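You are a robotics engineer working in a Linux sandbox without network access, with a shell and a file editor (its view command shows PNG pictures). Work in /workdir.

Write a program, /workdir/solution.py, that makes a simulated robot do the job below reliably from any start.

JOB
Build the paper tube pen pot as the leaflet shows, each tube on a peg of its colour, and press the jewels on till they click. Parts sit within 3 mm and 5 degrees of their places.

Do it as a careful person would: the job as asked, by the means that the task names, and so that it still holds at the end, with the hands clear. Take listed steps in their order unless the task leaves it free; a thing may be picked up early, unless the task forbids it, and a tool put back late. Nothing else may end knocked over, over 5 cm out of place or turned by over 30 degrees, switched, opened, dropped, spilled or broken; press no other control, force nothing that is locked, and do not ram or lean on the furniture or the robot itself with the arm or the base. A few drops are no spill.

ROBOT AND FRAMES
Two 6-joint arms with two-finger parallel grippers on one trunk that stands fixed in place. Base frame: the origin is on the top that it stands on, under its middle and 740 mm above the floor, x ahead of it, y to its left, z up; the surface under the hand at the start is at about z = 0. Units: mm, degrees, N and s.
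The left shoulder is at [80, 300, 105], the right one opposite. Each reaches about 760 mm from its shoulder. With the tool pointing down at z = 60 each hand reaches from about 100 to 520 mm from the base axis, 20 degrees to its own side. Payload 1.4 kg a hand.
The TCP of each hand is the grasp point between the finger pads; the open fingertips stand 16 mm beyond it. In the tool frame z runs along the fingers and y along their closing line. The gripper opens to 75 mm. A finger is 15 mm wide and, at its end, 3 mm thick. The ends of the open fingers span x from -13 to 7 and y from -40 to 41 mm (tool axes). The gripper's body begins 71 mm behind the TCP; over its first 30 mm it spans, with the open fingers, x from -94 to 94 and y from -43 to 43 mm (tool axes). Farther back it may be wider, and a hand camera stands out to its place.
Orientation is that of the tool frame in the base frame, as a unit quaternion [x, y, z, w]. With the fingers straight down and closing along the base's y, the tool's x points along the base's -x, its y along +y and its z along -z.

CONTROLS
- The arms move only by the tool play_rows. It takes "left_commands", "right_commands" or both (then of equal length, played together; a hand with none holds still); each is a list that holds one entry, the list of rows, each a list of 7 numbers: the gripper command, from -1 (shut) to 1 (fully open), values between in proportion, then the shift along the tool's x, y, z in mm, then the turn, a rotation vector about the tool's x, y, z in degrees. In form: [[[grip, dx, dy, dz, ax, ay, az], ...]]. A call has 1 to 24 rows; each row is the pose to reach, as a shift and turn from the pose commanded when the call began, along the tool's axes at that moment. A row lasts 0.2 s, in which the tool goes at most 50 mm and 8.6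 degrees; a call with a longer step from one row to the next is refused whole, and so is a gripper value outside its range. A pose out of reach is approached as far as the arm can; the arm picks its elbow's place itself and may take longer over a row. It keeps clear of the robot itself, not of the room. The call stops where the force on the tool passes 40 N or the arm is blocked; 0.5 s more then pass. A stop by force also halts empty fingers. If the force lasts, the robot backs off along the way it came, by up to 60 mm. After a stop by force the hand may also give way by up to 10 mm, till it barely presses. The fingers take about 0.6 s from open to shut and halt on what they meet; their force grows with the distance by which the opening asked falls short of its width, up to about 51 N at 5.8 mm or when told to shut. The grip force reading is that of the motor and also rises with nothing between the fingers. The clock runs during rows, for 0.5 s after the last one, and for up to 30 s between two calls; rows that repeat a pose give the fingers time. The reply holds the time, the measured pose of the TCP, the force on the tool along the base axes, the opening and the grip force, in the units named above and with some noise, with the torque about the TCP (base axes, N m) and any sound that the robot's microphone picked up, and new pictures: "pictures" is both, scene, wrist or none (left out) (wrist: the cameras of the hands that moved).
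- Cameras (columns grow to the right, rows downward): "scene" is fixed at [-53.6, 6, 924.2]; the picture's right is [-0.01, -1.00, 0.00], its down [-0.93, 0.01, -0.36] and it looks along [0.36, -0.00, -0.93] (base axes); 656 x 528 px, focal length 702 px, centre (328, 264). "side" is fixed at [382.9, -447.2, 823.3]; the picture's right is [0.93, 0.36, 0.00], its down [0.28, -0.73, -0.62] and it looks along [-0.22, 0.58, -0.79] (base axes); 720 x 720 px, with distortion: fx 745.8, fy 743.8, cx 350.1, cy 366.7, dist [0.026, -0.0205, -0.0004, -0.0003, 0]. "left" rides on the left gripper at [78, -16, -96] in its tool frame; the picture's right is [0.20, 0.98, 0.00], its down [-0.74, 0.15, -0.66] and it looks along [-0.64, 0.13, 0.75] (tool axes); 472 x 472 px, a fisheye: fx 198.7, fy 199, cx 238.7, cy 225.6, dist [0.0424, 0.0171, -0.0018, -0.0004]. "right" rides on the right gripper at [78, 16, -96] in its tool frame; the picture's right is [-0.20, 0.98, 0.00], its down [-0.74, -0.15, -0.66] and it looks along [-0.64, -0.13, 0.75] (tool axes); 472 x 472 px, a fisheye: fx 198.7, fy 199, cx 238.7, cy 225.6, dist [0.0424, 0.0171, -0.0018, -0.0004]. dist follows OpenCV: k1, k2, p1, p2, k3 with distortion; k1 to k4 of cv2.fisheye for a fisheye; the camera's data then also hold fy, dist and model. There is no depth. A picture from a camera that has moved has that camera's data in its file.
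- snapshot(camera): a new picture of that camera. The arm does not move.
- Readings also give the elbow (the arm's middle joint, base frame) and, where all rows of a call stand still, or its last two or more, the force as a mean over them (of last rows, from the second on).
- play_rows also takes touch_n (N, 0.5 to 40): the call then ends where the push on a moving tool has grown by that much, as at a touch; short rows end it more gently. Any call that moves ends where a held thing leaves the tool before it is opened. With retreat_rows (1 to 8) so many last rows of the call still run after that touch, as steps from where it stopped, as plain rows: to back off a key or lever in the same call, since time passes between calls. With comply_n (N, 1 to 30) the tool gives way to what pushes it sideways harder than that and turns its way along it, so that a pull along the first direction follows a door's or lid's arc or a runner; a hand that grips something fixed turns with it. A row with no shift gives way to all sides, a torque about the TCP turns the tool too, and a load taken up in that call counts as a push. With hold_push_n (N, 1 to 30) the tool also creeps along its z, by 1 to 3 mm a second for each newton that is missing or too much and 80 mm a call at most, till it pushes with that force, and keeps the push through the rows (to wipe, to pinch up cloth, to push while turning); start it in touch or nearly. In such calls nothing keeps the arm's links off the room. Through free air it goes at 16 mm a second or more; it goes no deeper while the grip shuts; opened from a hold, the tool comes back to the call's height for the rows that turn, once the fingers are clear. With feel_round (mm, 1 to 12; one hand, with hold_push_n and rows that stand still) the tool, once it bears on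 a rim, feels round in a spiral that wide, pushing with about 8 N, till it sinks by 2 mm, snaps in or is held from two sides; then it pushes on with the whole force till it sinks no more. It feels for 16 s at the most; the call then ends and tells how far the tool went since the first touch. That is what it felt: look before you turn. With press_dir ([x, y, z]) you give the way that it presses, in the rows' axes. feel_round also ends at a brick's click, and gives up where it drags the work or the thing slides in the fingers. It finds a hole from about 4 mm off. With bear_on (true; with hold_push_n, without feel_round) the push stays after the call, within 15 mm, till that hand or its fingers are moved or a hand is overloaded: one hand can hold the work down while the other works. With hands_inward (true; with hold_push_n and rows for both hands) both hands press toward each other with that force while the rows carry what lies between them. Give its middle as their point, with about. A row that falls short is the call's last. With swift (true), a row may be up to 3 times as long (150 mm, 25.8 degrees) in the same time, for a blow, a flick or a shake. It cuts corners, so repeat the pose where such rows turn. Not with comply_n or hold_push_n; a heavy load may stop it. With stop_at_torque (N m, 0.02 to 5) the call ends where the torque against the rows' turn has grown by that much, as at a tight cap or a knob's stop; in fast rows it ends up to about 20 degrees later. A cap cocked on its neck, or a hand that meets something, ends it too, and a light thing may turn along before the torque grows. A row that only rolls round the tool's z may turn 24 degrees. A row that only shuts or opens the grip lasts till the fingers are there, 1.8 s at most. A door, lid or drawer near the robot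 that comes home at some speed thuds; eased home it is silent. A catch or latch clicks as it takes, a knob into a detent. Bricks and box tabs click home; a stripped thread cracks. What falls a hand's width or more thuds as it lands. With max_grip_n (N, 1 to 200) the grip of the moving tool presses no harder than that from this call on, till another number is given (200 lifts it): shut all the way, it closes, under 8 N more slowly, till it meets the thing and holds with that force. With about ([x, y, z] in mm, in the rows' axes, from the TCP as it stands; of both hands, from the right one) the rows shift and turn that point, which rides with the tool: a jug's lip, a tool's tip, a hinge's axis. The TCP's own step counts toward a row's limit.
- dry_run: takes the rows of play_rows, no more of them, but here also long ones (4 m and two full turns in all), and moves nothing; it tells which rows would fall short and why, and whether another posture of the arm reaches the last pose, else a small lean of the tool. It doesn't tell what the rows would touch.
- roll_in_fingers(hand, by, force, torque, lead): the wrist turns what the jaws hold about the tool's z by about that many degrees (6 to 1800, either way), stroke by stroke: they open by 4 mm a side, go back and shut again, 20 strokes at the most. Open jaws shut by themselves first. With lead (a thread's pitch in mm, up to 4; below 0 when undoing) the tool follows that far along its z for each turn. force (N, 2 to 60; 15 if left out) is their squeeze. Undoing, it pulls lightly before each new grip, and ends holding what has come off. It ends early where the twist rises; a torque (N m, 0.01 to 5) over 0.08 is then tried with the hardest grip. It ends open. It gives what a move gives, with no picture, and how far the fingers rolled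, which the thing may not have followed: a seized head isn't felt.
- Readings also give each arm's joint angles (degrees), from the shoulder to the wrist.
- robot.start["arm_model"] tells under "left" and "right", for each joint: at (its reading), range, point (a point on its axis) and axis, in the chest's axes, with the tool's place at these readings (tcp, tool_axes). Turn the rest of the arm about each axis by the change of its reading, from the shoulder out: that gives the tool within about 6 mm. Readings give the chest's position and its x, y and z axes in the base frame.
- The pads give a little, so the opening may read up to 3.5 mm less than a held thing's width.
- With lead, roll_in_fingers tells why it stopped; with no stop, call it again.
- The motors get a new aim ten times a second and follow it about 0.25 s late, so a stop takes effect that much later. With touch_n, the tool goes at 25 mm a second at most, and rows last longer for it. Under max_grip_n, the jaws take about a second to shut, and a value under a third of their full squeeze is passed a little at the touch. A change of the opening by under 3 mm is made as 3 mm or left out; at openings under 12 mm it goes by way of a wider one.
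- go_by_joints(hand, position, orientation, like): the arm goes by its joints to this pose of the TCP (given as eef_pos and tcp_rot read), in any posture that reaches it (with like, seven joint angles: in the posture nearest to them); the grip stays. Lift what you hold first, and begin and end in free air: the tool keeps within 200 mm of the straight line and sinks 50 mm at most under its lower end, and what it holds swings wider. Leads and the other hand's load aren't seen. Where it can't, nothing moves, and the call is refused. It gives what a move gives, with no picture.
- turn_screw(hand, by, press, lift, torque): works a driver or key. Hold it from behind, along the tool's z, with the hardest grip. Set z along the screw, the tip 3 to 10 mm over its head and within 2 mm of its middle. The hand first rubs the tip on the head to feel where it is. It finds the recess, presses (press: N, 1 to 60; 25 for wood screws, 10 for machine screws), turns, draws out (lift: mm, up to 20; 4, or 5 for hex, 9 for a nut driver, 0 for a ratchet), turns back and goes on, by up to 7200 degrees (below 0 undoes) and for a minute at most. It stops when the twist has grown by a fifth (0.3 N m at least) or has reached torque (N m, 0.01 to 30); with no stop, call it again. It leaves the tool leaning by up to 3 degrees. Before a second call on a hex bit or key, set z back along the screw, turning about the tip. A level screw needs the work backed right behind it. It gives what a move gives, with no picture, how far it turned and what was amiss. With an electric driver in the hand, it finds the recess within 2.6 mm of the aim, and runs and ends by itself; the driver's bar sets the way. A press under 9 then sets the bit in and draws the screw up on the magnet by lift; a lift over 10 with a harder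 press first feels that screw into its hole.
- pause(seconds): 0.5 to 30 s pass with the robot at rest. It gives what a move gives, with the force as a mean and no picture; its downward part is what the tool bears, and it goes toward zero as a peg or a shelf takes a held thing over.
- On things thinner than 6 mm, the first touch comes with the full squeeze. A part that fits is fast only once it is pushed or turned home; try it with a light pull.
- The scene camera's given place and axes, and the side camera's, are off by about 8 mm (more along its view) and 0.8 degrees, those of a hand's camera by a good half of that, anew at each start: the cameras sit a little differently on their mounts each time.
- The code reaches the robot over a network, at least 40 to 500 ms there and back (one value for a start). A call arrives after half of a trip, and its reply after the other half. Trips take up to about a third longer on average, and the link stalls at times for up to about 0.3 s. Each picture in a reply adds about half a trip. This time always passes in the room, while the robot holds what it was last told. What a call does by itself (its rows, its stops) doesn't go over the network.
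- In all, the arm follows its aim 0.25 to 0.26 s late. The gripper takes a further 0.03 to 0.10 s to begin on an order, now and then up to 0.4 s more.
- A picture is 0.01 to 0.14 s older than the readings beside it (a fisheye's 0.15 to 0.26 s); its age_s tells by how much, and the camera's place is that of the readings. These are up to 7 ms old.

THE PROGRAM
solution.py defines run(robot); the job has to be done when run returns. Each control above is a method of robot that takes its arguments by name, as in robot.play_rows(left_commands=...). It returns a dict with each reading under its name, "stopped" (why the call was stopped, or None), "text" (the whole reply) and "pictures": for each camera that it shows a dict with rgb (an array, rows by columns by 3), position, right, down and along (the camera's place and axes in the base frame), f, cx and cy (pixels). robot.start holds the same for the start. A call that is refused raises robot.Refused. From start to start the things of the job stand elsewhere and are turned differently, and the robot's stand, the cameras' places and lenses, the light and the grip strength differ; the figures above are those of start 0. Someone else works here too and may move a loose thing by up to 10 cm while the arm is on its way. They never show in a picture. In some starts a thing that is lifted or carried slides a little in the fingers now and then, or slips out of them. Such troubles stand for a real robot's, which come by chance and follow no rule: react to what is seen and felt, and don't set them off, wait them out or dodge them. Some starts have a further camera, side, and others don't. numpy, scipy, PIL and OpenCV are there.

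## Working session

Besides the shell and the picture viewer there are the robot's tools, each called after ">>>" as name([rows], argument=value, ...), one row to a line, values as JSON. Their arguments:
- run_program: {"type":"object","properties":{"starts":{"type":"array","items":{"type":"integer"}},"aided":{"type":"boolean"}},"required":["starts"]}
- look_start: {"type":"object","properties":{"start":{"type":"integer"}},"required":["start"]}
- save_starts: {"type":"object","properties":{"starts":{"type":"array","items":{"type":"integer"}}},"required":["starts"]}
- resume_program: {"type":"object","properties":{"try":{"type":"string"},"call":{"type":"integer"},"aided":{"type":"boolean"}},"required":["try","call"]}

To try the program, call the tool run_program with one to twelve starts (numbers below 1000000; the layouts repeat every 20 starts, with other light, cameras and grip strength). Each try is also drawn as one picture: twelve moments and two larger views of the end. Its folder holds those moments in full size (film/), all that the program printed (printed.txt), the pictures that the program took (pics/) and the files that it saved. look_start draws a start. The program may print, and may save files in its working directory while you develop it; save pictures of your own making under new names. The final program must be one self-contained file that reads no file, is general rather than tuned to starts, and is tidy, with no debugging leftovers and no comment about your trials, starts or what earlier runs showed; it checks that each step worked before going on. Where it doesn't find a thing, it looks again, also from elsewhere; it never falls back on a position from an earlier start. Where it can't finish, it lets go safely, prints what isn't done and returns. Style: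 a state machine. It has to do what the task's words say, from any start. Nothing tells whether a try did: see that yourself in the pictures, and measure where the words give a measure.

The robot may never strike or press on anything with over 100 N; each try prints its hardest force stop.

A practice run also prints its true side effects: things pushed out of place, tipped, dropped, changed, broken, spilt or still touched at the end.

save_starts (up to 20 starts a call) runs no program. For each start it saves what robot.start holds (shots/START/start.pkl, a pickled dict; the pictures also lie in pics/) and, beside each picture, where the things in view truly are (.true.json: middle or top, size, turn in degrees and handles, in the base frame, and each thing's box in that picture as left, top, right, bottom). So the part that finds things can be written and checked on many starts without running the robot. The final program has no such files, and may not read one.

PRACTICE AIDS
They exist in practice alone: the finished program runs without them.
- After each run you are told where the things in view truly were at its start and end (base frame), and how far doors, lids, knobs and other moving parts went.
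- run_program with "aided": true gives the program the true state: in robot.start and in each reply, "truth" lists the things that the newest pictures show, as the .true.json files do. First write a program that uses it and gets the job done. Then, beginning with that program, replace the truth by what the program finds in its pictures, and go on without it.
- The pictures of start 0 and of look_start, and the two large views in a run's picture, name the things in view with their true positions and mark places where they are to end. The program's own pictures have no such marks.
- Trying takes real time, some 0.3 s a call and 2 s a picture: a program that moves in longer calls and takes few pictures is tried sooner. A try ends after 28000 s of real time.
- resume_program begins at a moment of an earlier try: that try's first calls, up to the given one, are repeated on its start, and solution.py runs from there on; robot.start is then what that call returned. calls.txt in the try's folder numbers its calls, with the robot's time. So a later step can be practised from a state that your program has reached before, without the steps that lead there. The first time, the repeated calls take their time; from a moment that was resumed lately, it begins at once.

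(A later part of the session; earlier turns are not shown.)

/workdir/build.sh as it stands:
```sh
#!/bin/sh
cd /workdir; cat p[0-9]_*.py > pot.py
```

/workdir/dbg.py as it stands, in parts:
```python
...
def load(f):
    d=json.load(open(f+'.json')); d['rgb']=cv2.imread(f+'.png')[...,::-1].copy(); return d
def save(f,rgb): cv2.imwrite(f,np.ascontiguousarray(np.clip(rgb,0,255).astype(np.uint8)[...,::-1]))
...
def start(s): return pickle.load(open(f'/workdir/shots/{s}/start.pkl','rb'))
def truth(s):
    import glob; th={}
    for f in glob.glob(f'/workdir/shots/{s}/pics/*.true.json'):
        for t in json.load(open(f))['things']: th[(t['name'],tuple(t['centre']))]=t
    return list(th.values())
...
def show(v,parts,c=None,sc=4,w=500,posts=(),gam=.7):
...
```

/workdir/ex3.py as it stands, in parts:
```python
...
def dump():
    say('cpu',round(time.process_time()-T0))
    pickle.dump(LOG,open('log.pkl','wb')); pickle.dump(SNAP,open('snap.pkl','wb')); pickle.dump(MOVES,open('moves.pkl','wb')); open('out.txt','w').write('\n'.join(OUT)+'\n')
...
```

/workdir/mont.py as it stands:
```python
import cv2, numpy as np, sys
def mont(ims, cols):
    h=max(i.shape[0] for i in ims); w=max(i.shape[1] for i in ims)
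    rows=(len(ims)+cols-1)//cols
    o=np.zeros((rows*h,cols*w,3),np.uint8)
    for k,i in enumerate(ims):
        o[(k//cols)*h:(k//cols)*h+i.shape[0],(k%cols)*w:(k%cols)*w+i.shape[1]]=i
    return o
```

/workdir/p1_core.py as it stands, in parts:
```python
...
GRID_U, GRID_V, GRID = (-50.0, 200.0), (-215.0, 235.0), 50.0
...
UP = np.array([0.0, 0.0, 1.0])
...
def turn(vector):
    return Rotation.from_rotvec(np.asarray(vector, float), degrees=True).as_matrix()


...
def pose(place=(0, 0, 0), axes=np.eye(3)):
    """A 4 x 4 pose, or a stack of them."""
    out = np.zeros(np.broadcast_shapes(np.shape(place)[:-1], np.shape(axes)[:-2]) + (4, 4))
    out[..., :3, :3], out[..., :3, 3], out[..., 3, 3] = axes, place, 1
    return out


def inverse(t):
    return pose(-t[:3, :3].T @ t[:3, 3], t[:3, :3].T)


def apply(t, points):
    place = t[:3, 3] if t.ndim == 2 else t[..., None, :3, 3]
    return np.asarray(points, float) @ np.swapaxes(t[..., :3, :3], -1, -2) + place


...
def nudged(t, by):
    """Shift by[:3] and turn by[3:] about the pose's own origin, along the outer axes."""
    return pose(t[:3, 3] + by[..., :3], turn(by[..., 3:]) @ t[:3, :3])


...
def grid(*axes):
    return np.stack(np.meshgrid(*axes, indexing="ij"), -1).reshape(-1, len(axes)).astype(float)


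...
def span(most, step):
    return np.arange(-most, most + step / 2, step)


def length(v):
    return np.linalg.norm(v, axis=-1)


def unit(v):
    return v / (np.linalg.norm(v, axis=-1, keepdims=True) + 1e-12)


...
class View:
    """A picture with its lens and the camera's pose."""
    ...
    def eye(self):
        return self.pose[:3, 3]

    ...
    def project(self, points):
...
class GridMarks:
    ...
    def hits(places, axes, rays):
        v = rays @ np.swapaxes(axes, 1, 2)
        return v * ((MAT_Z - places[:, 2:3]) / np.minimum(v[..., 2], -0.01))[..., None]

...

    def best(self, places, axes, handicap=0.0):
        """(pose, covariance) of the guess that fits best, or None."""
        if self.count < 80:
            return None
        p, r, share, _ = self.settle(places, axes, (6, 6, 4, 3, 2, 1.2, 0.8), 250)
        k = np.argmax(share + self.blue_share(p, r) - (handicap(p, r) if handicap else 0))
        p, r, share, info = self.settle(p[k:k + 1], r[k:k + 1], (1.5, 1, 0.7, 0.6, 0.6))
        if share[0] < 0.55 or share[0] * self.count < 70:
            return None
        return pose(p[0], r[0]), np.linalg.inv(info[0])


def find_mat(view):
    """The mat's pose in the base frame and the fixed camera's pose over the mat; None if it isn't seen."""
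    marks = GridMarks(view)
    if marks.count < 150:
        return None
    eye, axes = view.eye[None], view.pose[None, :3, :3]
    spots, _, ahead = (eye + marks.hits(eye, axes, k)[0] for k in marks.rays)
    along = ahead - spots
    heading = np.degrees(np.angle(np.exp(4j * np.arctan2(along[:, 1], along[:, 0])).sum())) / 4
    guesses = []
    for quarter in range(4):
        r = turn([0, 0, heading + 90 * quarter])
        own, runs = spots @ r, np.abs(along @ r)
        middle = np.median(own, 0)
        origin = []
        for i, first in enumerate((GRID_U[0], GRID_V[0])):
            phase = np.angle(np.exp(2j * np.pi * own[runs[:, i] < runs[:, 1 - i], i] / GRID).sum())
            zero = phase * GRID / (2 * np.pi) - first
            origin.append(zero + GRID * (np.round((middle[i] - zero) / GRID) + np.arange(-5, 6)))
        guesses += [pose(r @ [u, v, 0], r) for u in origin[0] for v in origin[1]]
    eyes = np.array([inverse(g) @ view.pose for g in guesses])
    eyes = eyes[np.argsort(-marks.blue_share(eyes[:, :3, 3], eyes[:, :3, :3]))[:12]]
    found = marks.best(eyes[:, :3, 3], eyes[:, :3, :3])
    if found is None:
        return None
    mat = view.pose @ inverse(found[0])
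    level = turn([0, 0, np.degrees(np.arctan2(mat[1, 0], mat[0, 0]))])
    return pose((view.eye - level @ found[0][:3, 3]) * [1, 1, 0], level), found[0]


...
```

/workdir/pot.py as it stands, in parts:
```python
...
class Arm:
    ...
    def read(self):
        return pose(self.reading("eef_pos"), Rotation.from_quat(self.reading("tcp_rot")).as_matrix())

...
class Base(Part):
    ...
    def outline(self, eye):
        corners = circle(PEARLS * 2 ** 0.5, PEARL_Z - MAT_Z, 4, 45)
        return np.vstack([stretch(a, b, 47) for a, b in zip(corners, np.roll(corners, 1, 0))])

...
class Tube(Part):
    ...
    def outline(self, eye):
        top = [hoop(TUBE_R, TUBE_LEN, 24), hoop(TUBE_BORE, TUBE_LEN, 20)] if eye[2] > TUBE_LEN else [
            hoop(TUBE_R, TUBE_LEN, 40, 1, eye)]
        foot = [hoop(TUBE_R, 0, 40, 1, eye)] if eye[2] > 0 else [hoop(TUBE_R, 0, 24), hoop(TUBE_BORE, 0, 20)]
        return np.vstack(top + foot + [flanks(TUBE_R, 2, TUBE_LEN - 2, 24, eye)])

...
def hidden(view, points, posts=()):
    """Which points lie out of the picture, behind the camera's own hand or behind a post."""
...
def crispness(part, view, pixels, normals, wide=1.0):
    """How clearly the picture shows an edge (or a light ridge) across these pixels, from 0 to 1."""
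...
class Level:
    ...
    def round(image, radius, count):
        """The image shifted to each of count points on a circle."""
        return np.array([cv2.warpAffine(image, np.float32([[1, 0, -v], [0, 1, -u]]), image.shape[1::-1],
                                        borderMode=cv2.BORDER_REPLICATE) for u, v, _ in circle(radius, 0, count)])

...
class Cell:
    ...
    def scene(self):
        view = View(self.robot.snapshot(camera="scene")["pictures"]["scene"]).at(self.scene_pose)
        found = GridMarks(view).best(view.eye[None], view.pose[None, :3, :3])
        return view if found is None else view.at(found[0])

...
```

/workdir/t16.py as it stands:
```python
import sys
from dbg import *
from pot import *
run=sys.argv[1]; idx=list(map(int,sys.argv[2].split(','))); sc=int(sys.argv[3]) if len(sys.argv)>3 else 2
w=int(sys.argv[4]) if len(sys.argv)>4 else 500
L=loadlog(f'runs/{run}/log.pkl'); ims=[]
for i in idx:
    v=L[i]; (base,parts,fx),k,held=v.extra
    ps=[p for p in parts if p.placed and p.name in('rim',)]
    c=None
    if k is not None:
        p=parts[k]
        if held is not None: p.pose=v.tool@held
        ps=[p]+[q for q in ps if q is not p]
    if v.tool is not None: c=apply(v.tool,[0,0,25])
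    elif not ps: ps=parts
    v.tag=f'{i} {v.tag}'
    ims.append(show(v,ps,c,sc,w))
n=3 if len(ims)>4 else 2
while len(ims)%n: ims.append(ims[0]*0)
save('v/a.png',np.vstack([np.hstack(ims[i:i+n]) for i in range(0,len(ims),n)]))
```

```bash
cd /workdir && python3 - <<'E'
s=open('p1_core.py').read()
s=s.replace('''def inverse(t):
    return pose(-t[:3, :3].T @ t[:3, 3], t[:3, :3].T)
''','''def inverse(t):
    return np.linalg.inv(t)
''')
a=s.index('    eye, axes = view.eye[None], view.pose[None, :3, :3]\n    spots, _, ahead')
b=s.index('    eyes = np.array([inverse(g) @ view.pose for g in guesses])')
s=s[:a]+'''    spots = view.eye + marks.hits(view.eye[None], view.pose[None, :3, :3], marks.rays[0])[0]
    turns = turn(np.arange(0, 360, 0.5)[:, None] * UP)
    waves = np.array([np.exp(2j * np.pi * (spots @ r)[:, :2] / GRID).sum(0) for r in turns])
    guesses = []
    for k in np.abs(waves[:180]).sum(1).argmax() + np.arange(0, 720, 180):
        zero = np.angle(waves[k]) * GRID / (2 * np.pi) - [GRID_U[0], GRID_V[0]]
        cells = np.round((np.median(spots @ turns[k], 0)[:2] - zero) / GRID) + grid(span(5, 1), span(5, 1))
        guesses += [pose(turns[k] @ [u, v, 0], turns[k]) for u, v in zero + GRID * cells]
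'''+s[b:]
s=s.replace("found = marks.best(eyes[:, :3, 3], eyes[:, :3, :3])\n","found = marks.best(eyes[:, :3, 3], eyes[:, :3, :3], least=0.4)\n")
s=s.replace("def best(self, places, axes, handicap=0.0):","def best(self, places, axes, handicap=None, least=0.55):")
s=s.replace("if share[0] < 0.55 or","if share[0] < least or")
open('p1_core.py','w').write(s)
s=open('p6_job.py').read()
s=s.replace("best(view.eye[None], view.pose[None, :3, :3])","best(view.eye[None], view.pose[None, :3, :3], least=0.4)")
open('p6_job.py','w').write(s)
E
./build.sh; cat > t18.py <<'E'
from dbg import *
from pot import *
print(find_mat(View(load('runs/015_start44/pics/000_scene')))[0][:2,3])
E=[]
for s in list(range(20))+list(range(100,140)):
    st=start(s); o=f'{s} '; e=[]
    card=[t for t in truth(s) if 'divider' in t['name']][0]['centre']
    for c in ('scene','side','left','right'):
        f=find_mat(View(st['pictures'][c]))
        e.append(np.nan if f is None else length((apply(f[0],[120,0,68])-card)[:2]))
    E.append(e)
E=np.array(E); print(np.isnan(E).sum(0),np.nanmax(E,0),(E>25).sum(0))
E
python3 t18.py
cat > held_set.py <<'E'
from dbg import *
from pot import *
import glob,pickle
out=[]
for f in sorted(glob.glob('runs/015_*/log.pkl')):
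    L=pickle.load(open(f,'rb')); first=None; n=0
    for i,l in enumerate(L):
        v=l[1]; (base,parts,fx),k,held=l[4:]
        if held is None or k is None: first=None; continue
        if first is None: first=held; n=0
        p=parts[k]
        if any(q.name=='rim' and abs(np.linalg.det(q.pose)-1)>1e-3 for q in parts): continue
        posts=fx+[x for q in [base]+parts if q is not p for x in q.posts()]
        out.append(dict(run=f[14:16],i=i,tag=l[0],n=n,v=v,part=p,held=first,cur=held,posts=posts)); n+=1
pickle.dump(out,open('held.pkl','wb')); print(len(out))
import collections; print(collections.Counter((o['part'].name,o['tag']) for o in out))
E
python3 held_set.py
```

```text
[186.68  -9.15]
[0 2 0 0] [ 22.3   16.24 345.66 302.42] [ 0  0  7 40]
747
Counter({('tube', 'slip_on'): 367, ('tube', 'grasp'): 80, ('tube', 'carry'): 80, ('jewel', 'press_on'): 77, ('divider', 'slide_in'): 56, ('rim', 'lay_on'): 32, ('jewel', 'grasp'): 13, ('jewel', 'carry'): 13, ('rim', 'grasp'): 6, ('rim', 'carry'): 6, ('divider', 'grasp'): 6, ('divider', 'carry'): 6, ('jewel', 'true_up'): 5})
```

```bash
cd /workdir && grep -n "def inverse" -A2 pot.py && grep -n "def find_mat" -A24 pot.py && ls -la held.pkl
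```

```text
62:def inverse(t):
63-    return np.linalg.inv(t)
64-
310:def find_mat(view):
311-    """The mat's pose in the base frame and the fixed camera's pose over the mat; None if it isn't seen."""
312-    marks = GridMarks(view)
313-    if marks.count < 150:
314-        return None
315-    spots = view.eye + marks.hits(view.eye[None], view.pose[None, :3, :3], marks.rays[0])[0]
316-    turns = turn(np.arange(0, 360, 0.5)[:, None] * UP)
317-    waves = np.array([np.exp(2j * np.pi * (spots @ r)[:, :2] / GRID).sum(0) for r in turns])
318-    guesses = []
319-    for k in np.abs(waves[:180]).sum(1).argmax() + np.arange(0, 720, 180):
320-        zero = np.angle(waves[k]) * GRID / (2 * np.pi) - [GRID_U[0], GRID_V[0]]
321-        cells = np.round((np.median(spots @ turns[k], 0)[:2] - zero) / GRID) + grid(span(5, 1), span(5, 1))
322-        guesses += [pose(turns[k] @ [u, v, 0], turns[k]) for u, v in zero + GRID * cells]
323-    eyes = np.array([inverse(g) @ view.pose for g in guesses])
324-    eyes = eyes[np.argsort(-marks.blue_share(eyes[:, :3, 3], eyes[:, :3, :3]))[:12]]
325-    found = marks.best(eyes[:, :3, 3], eyes[:, :3, :3], least=0.4)
326-    if found is None:
327-        return None
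328-    mat = view.pose @ inverse(found[0])
329-    level = turn([0, 0, np.degrees(np.arctan2(mat[1, 0], mat[0, 0]))])
330-    return pose((view.eye - level @ found[0][:3, 3]) * [1, 1, 0], level), found[0]
331-
332-
333-def locate(view, pivot, wide):
334-    """The camera's true pose near view.pose, which is mostly wrong by a turn about pivot."""
-rw-r--r-- 1 agent agent 237073004 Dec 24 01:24 held.pkl
```

```bash
cd /workdir && cat > hs.py <<'E'
from dbg import *
from pot import *
H=pickle.load(open('/workdir/held.pkl','rb'))
def get(o):
    v=copy.copy(o['v']); v.rgb=cv2.imdecode(v.rgb,1).astype(np.float32); v.smooth=cv2.GaussianBlur(v.rgb,(0,0),.6); v.logs=np.log(v.smooth+12)
    p=copy.copy(o['part']); p.pose=v.tool@o['held']; return v,p
E
python3 - <<'E'
from hs import *
ims=[]
rng=np.random.default_rng(1)
for kind,n in (('tube',6),('divider',3),('rim',3)):
    S=[o for o in H if o['part'].name==kind and o['tag'] in('grasp','carry')]
    for k in rng.choice(len(S),n,replace=False):
        o=S[k]; v,p=get(o); v.tag=f"{o['run']} {o['i']} {o['tag']}"
        ims.append(show(v,[p],None,2,400,o['posts']))
save('v/a.png',mont(ims,4))
E
```

```text
(no output)
```

View /workdir/v/a.png

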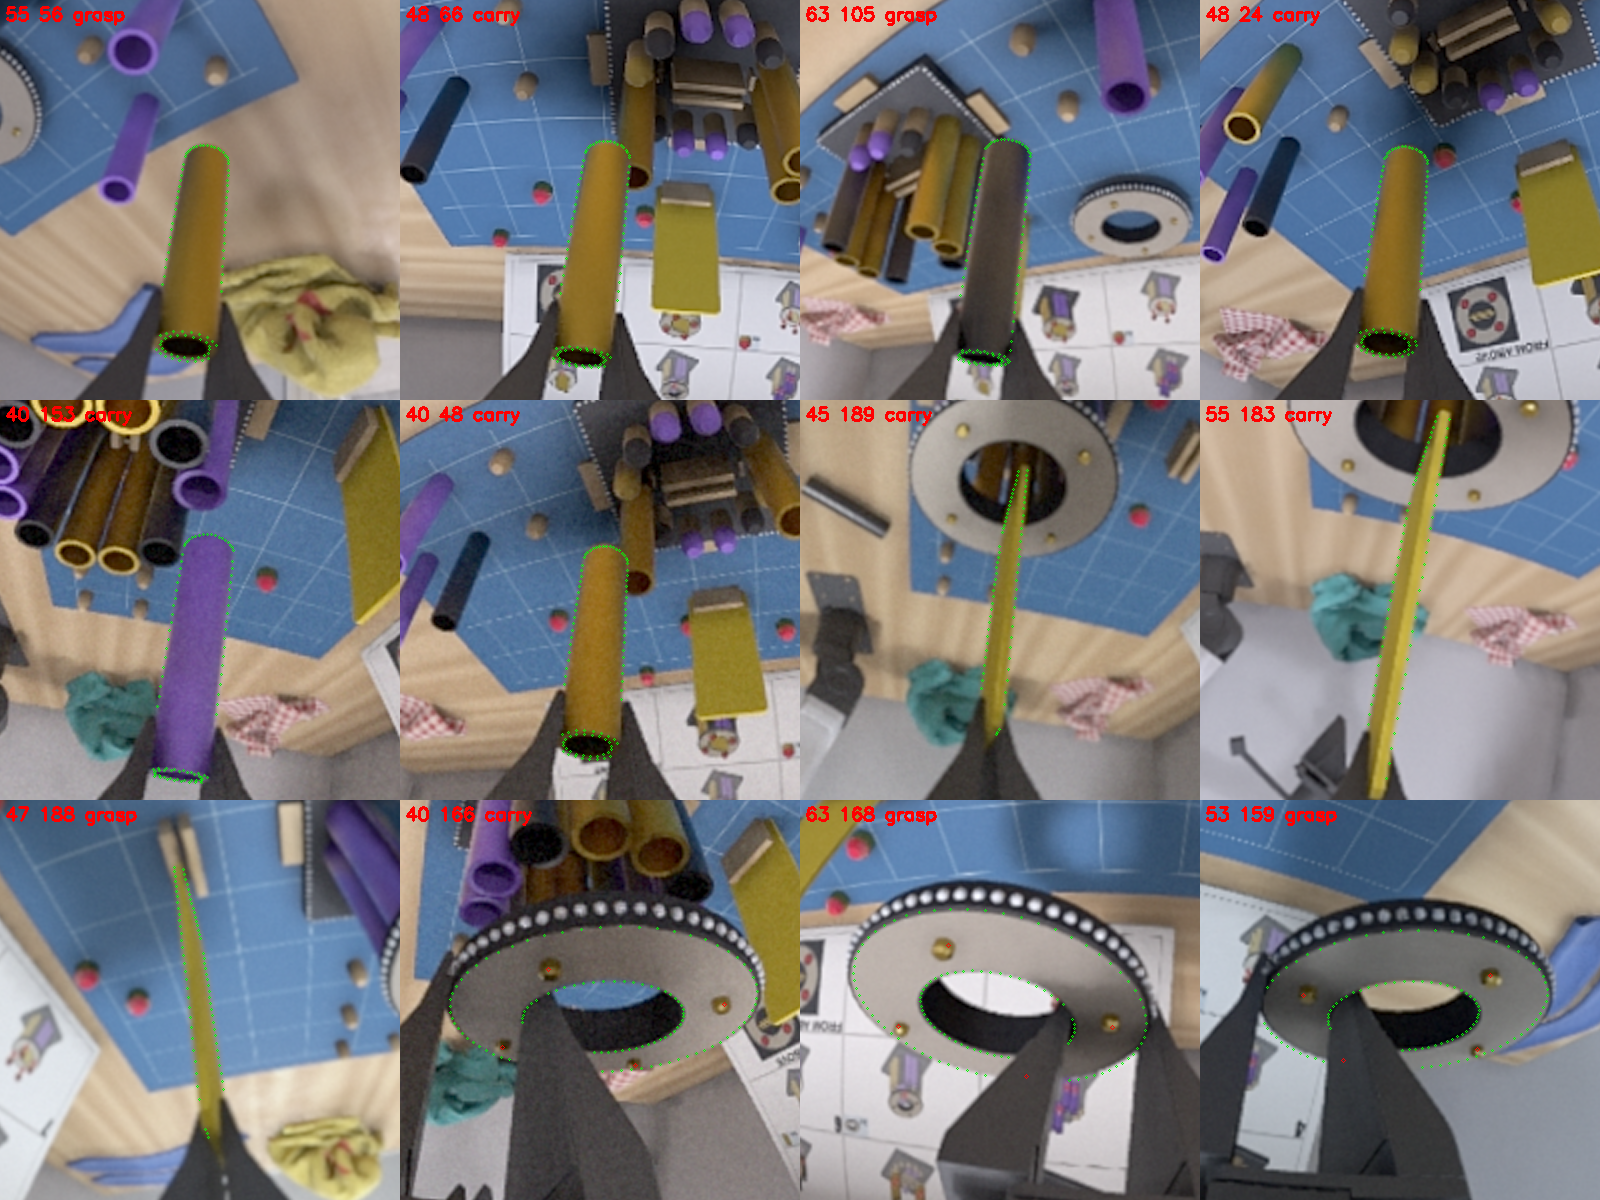

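```bash
cd /workdir && cat > t19.py <<'E'
from hs import *
import collections,sys
def search(part,view,pivot,posts,ref,slides,scale):
    points,crisp0=ref
    lines=points
    keep=~hidden(view,apply(part.pose,lines[:,0]),posts); lines=lines[keep]; c0=crisp0[keep]
    if len(lines)<5: return part.pose,0.
    here,on=(view.project(apply(part.pose,lines[:,0]+k*lines[:,1])) for k in (0,.1)); normals=unit(on-here)[:,::-1]*[1,-1]
    places=pivot@nudged(np.eye(4),slides)@inverse(pivot)@part.pose
    px=view.project(apply(places,lines[:,0]))
    w=np.minimum(((px-here)*normals).sum(-1).std(0),3.)
    sc=np.minimum(crispness(part,view,px,normals,1.3),c0)@w/max(w@c0,30)
    size=length(slides/scale)
    sc=sc-0.05*size
    null=sc[size<0.45].max()
    k=sc.argmax()
    return places[k],sc[k]-null
def refof(p,v,posts):
    lines=p.outline(apply(inverse(p.pose),v.eye)); lines=lines[~hidden(v,apply(p.pose,lines[:,0]),posts)]
    here,on=(v.project(apply(p.pose,lines[:,0]+k*lines[:,1])) for k in (0,.1)); normals=unit(on-here)[:,::-1]*[1,-1]
    return lines,crispness(p,v,here,normals,1.3)
scale=np.array([4,4,5,10,10,10.])
rng=np.random.default_rng(0)
R=collections.defaultdict(list); T=collections.defaultdict(list)
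for o in H:
    v,p=get(o); pivot=v.tool@pose([0,0,9])
    if o['n']==0:
        p.pose,_=fit(p,[v],p.play,pivot,posts=o['posts']); held=inverse(v.tool)@p.pose; ref=refof(p,v,o['posts'])
        p.pose=v.tool@o['held']
    else: p.pose=v.tool@held
    true=p.pose
    pl,g=search(p,v,pivot,o['posts'],ref,p.slides,scale)
    R[p.name,o['tag'] in('grasp','carry')].append((round(g,2),o['run'],o['i']))
    if o['tag']=='carry':
      for _ in range(1 if p.name=='tube' else 8):
        x=np.array([rng.normal()*2.5,0,rng.uniform(0,7),0,rng.normal()*7,0])
        p.pose=pivot@inverse(nudged(np.eye(4),x))@inverse(pivot)@true
        e0=length(gap(p.pose,true)[:2])
        pl,g=search(p,v,pivot,o['posts'],ref,p.slides,scale)
        if g>0.1: p.pose=pl
        p.pose,q=fit(p,[v],p.play*(2 if g>.1 else 1),pivot,posts=o['posts'])
        d=gap(p.pose,true); T[p.name].append((e0,g,length(d[:2]),abs(d[2]),length(d[3:])))
for k,r in R.items(): print(k,len(r),sorted(r,reverse=True)[:8])
for k,t in T.items():
    t=np.array(t); print(k,len(t),'det',(t[:,1]>.1).mean(),'\n',np.percentile(t,[50,75,90,100],axis=0))
E
time python3 t19.py
```

```text
('tube', True) 160 [(np.float64(0.02), '45', 119), (np.float64(0.01), '55', 118), (np.float64(0.01), '40', 140), (np.float64(0.0), '63', 151), (np.float64(0.0), '63', 150), (np.float64(0.0), '63', 140), (np.float64(0.0), '63', 139), (np.float64(0.0), '63', 129)]
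('tube', False) 367 [(np.float64(0.37), '45', 95), (np.float64(0.37), '45', 92), (np.float64(0.36), '45', 91), (np.float64(0.35), '45', 93), (np.float64(0.32), '45', 94), (np.float64(0.27), '45', 90), (np.float64(0.25), '45', 96), (np.float64(0.2), '45', 99)]
('rim', True) 12 [(np.float64(0.01), '63', 168), (np.float64(0.0), '63', 169), (np.float64(0.0), '55', 168), (np.float64(0.0), '55', 167), (np.float64(0.0), '53', 160), (np.float64(0.0), '53', 159), (np.float64(0.0), '47', 176), (np.float64(0.0), '47', 175)]
('rim', False) 32 [(np.float64(0.0), '63', 173), (np.float64(0.0), '63', 172), (np.float64(0.0), '63', 171), (np.float64(0.0), '63', 170), (np.float64(0.0), '55', 175), (np.float64(0.0), '55', 174), (np.float64(0.0), '55', 173), (np.float64(0.0), '55', 172)]
('divider', True) 12 [(np.float64(0.0), '63', 180), (np.float64(0.0), '63', 179), (np.float64(0.0), '55', 183), (np.float64(0.0), '55', 182), (np.float64(0.0), '53', 174), (np.float64(0.0), '53', 173), (np.float64(0.0), '47', 189), (np.float64(0.0), '47', 188)]
('divider', False) 56 [(np.float64(0.12), '47', 207), (np.float64(0.12), '40', 184), (np.float64(0.08), '40', 180), (np.float64(0.07), '47', 197), (np.float64(0.05), '45', 194), (np.float64(0.05), '40', 183), (np.float64(0.03), '47', 212), (np.float64(0.03), '47', 211)]
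('jewel', True) 26 [(np.float64(0.02), '47', 221), (np.float64(0.02), '40', 192), (np.float64(0.01), '55', 210), (np.float64(0.0), '63', 222), (np.float64(0.0), '63', 221), (np.float64(0.0), '63', 209), (np.float64(0.0), '63', 208), (np.float64(0.0), '63', 195)]
('jewel', False) 82 [(np.float64(0.09), '47', 242), (np.float64(0.06), '63', 201), (np.float64(0.06), '55', 199), (np.float64(0.05), '63', 202), (np.float64(0.04), '63', 197), (np.float64(0.04), '55', 202), (np.float64(0.03), '47', 243), (np.float64(0.03), '45', 213)]
tube 80 det 0.7125 
 [[ 6.25  0.19  0.74  0.61  0.81]
 [10.15  0.27  1.67  1.43  1.52]
 [16.07  0.33  5.    2.57  2.79]
 [26.94  0.43 14.77  6.09  9.59]]
rim 48 det 0.8541666666666666 
 [[ 2.68  0.28  0.53  0.36  1.14]
 [ 3.37  0.35  1.55  0.71  1.43]
 [ 4.68  0.41  2.3   0.98  2.06]
 [ 5.57  0.61  5.03 10.45 23.19]]
divider 48 det 0.20833333333333334 
 [[ 9.31  0.    5.25  2.23  3.32]
 [17.9   0.04  9.29  4.53  5.36]
 [25.18  0.23 18.07  6.16 10.13]
 [36.11  0.35 22.23  9.27 12.75]]
jewel 104 det 0.5961538461538461 
 [[ 2.21  0.2   1.98  1.57  4.31]
 [ 3.51  0.48  3.6   2.86  6.58]
 [ 4.92  0.59  5.05  4.03  8.5 ]
 [ 8.02  0.78  7.16  8.55 23.68]]
real	1m25.982s
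user	2m13.033s
sys	0m4.945s
```

```bash
cd /workdir
python3 - <<'E'
import re,glob,numpy as np,collections
np.set_printoptions(suppress=True,precision=1,linewidth=200)
C=collections.defaultdict(list)
for f in sorted(glob.glob('runs/015_*/out.txt')):
    hs=[]
    for l in open(f):
        if 'CHOOSE' in l: kind=re.search(r'(tube|rim|divider|jewel)',l).group(1); hs=[]
        if 'watch' in l: hs.append(np.array(re.search(r'off=\[(.*?)\]',l).group(1).split(),float))
        if ' check ' in l:
            d=np.array(re.search(r'\[(.*?)\]',l).group(1).split(),float); q=float(l.split()[-2]); C[kind].append(np.r_[d,q])
            if kind in('rim','divider'): print(f[14:16],kind,'last',hs[-1],'check',d,q,[round(float(h[2])) for h in hs[2:]])
for k,c in C.items():
    c=np.array(c); print(k,len(c),'max',np.sort(np.abs(c[:,:6]),0)[-2:].tolist(),'q',np.sort(c[:,6])[:5].tolist())
E
```

```text
40 rim last [-0.  -0.9  0.5] check [ 1.  -0.1 -0.   0.1  0.  -0.1] 0.98 [14, 12, 4, 0]
40 divider last [ 1.5  0.4 11.1] check [ 0.3  0.   7.5  0.   0.  -0.1] 0.8 [106, 36, 38, 35, 34, 35, 36, 11]
45 rim last [0.7 0.  0.1] check [ 0.8  0.5 -0.5 -0.3  0.1 -0.5] 0.98 [14, 13, 4, 0]
45 divider last [0.8 0.6 7.6] check [-0.   0.  -0.4 -0.  -0.1 -0.3] 0.82 [105, 106, 107, 35, 35, 8]
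47 rim last [-0.7 -0.7  0.6] check [-0.1  0.1 -0.1 -0.1 -0.1  0.3] 0.98 [13, 13, 3, 3, 3, 1]
47 divider last [ 2.3  2.3 14.1] check [ 0.1 -0.1 19.4  0.1  0.1  0.2] 0.8 [107, 89, 105, 106, 104, 106, 107, 41, 106, 106, 102, 104, 106, 103, 107, 105, 107, 34, 35, 36, 36, 35, 35, 14]
53 rim last [ 1.1 -0.3  0.7] check [ 0.7 -0.4  0.5 -0.2  0.3  0.3] 0.97 [13, 13, 13, 13, 3, 3, 1]
53 divider last [ 0.2 -0.9  9.5] check [-0.1 -0.  -1.5 -0.1 -0.   0. ] 0.93 [106, 35, 35, 35, 10]
55 rim last [ 0.3 -0.5 -0.3] check [ 0.1 -0.7 -0.6 -0.   0.  -0.3] 0.98 [12, 13, 4, 3, 2, 3, 0]
55 divider last [ 0.1 -0.7  8.5] check [-0.1 -0.  -1.5 -0.  -0.  -0. ] 0.94 [106, 106, 36, 36, 34, 34, 8]
63 rim last [ 0.4 -0.9 -0.1] check [-0.1 -0.6 -0.5  0.1 -0.2  0.1] 0.98 [14, 14, 3, 0]
63 divider last [-0.1  0.2 -0.8] check [-0.1  0.  -1.8 -0.  -0.  -0.1] 0.95 [106, 36, 34, 34, 35, -1]
tube 80 max [[0.7, 0.7, 3.2, 0.3, 0.2, 0.0], [0.9, 0.8, 7.9, 0.3, 0.3, 0.0]] q [0.42, 0.73, 0.78, 0.8, 0.81]
rim 6 max [[0.8, 0.6, 0.5, 0.2, 0.2, 0.3], [1.0, 0.7, 0.6, 0.3, 0.3, 0.5]] q [0.97, 0.98, 0.98, 0.98, 0.98]
divider 6 max [[0.1, 0.0, 7.5, 0.1, 0.1, 0.2], [0.3, 0.1, 19.4, 0.1, 0.1, 0.3]] q [0.8, 0.8, 0.82, 0.93, 0.94]
jewel 7 max [[0.1, 0.4, 2.1, 0.0, 0.0, 0.0], [0.1, 0.6, 3.0, 0.0, 0.0, 0.0]] q [0.66, 0.7, 0.71, 0.74, 0.84]
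```

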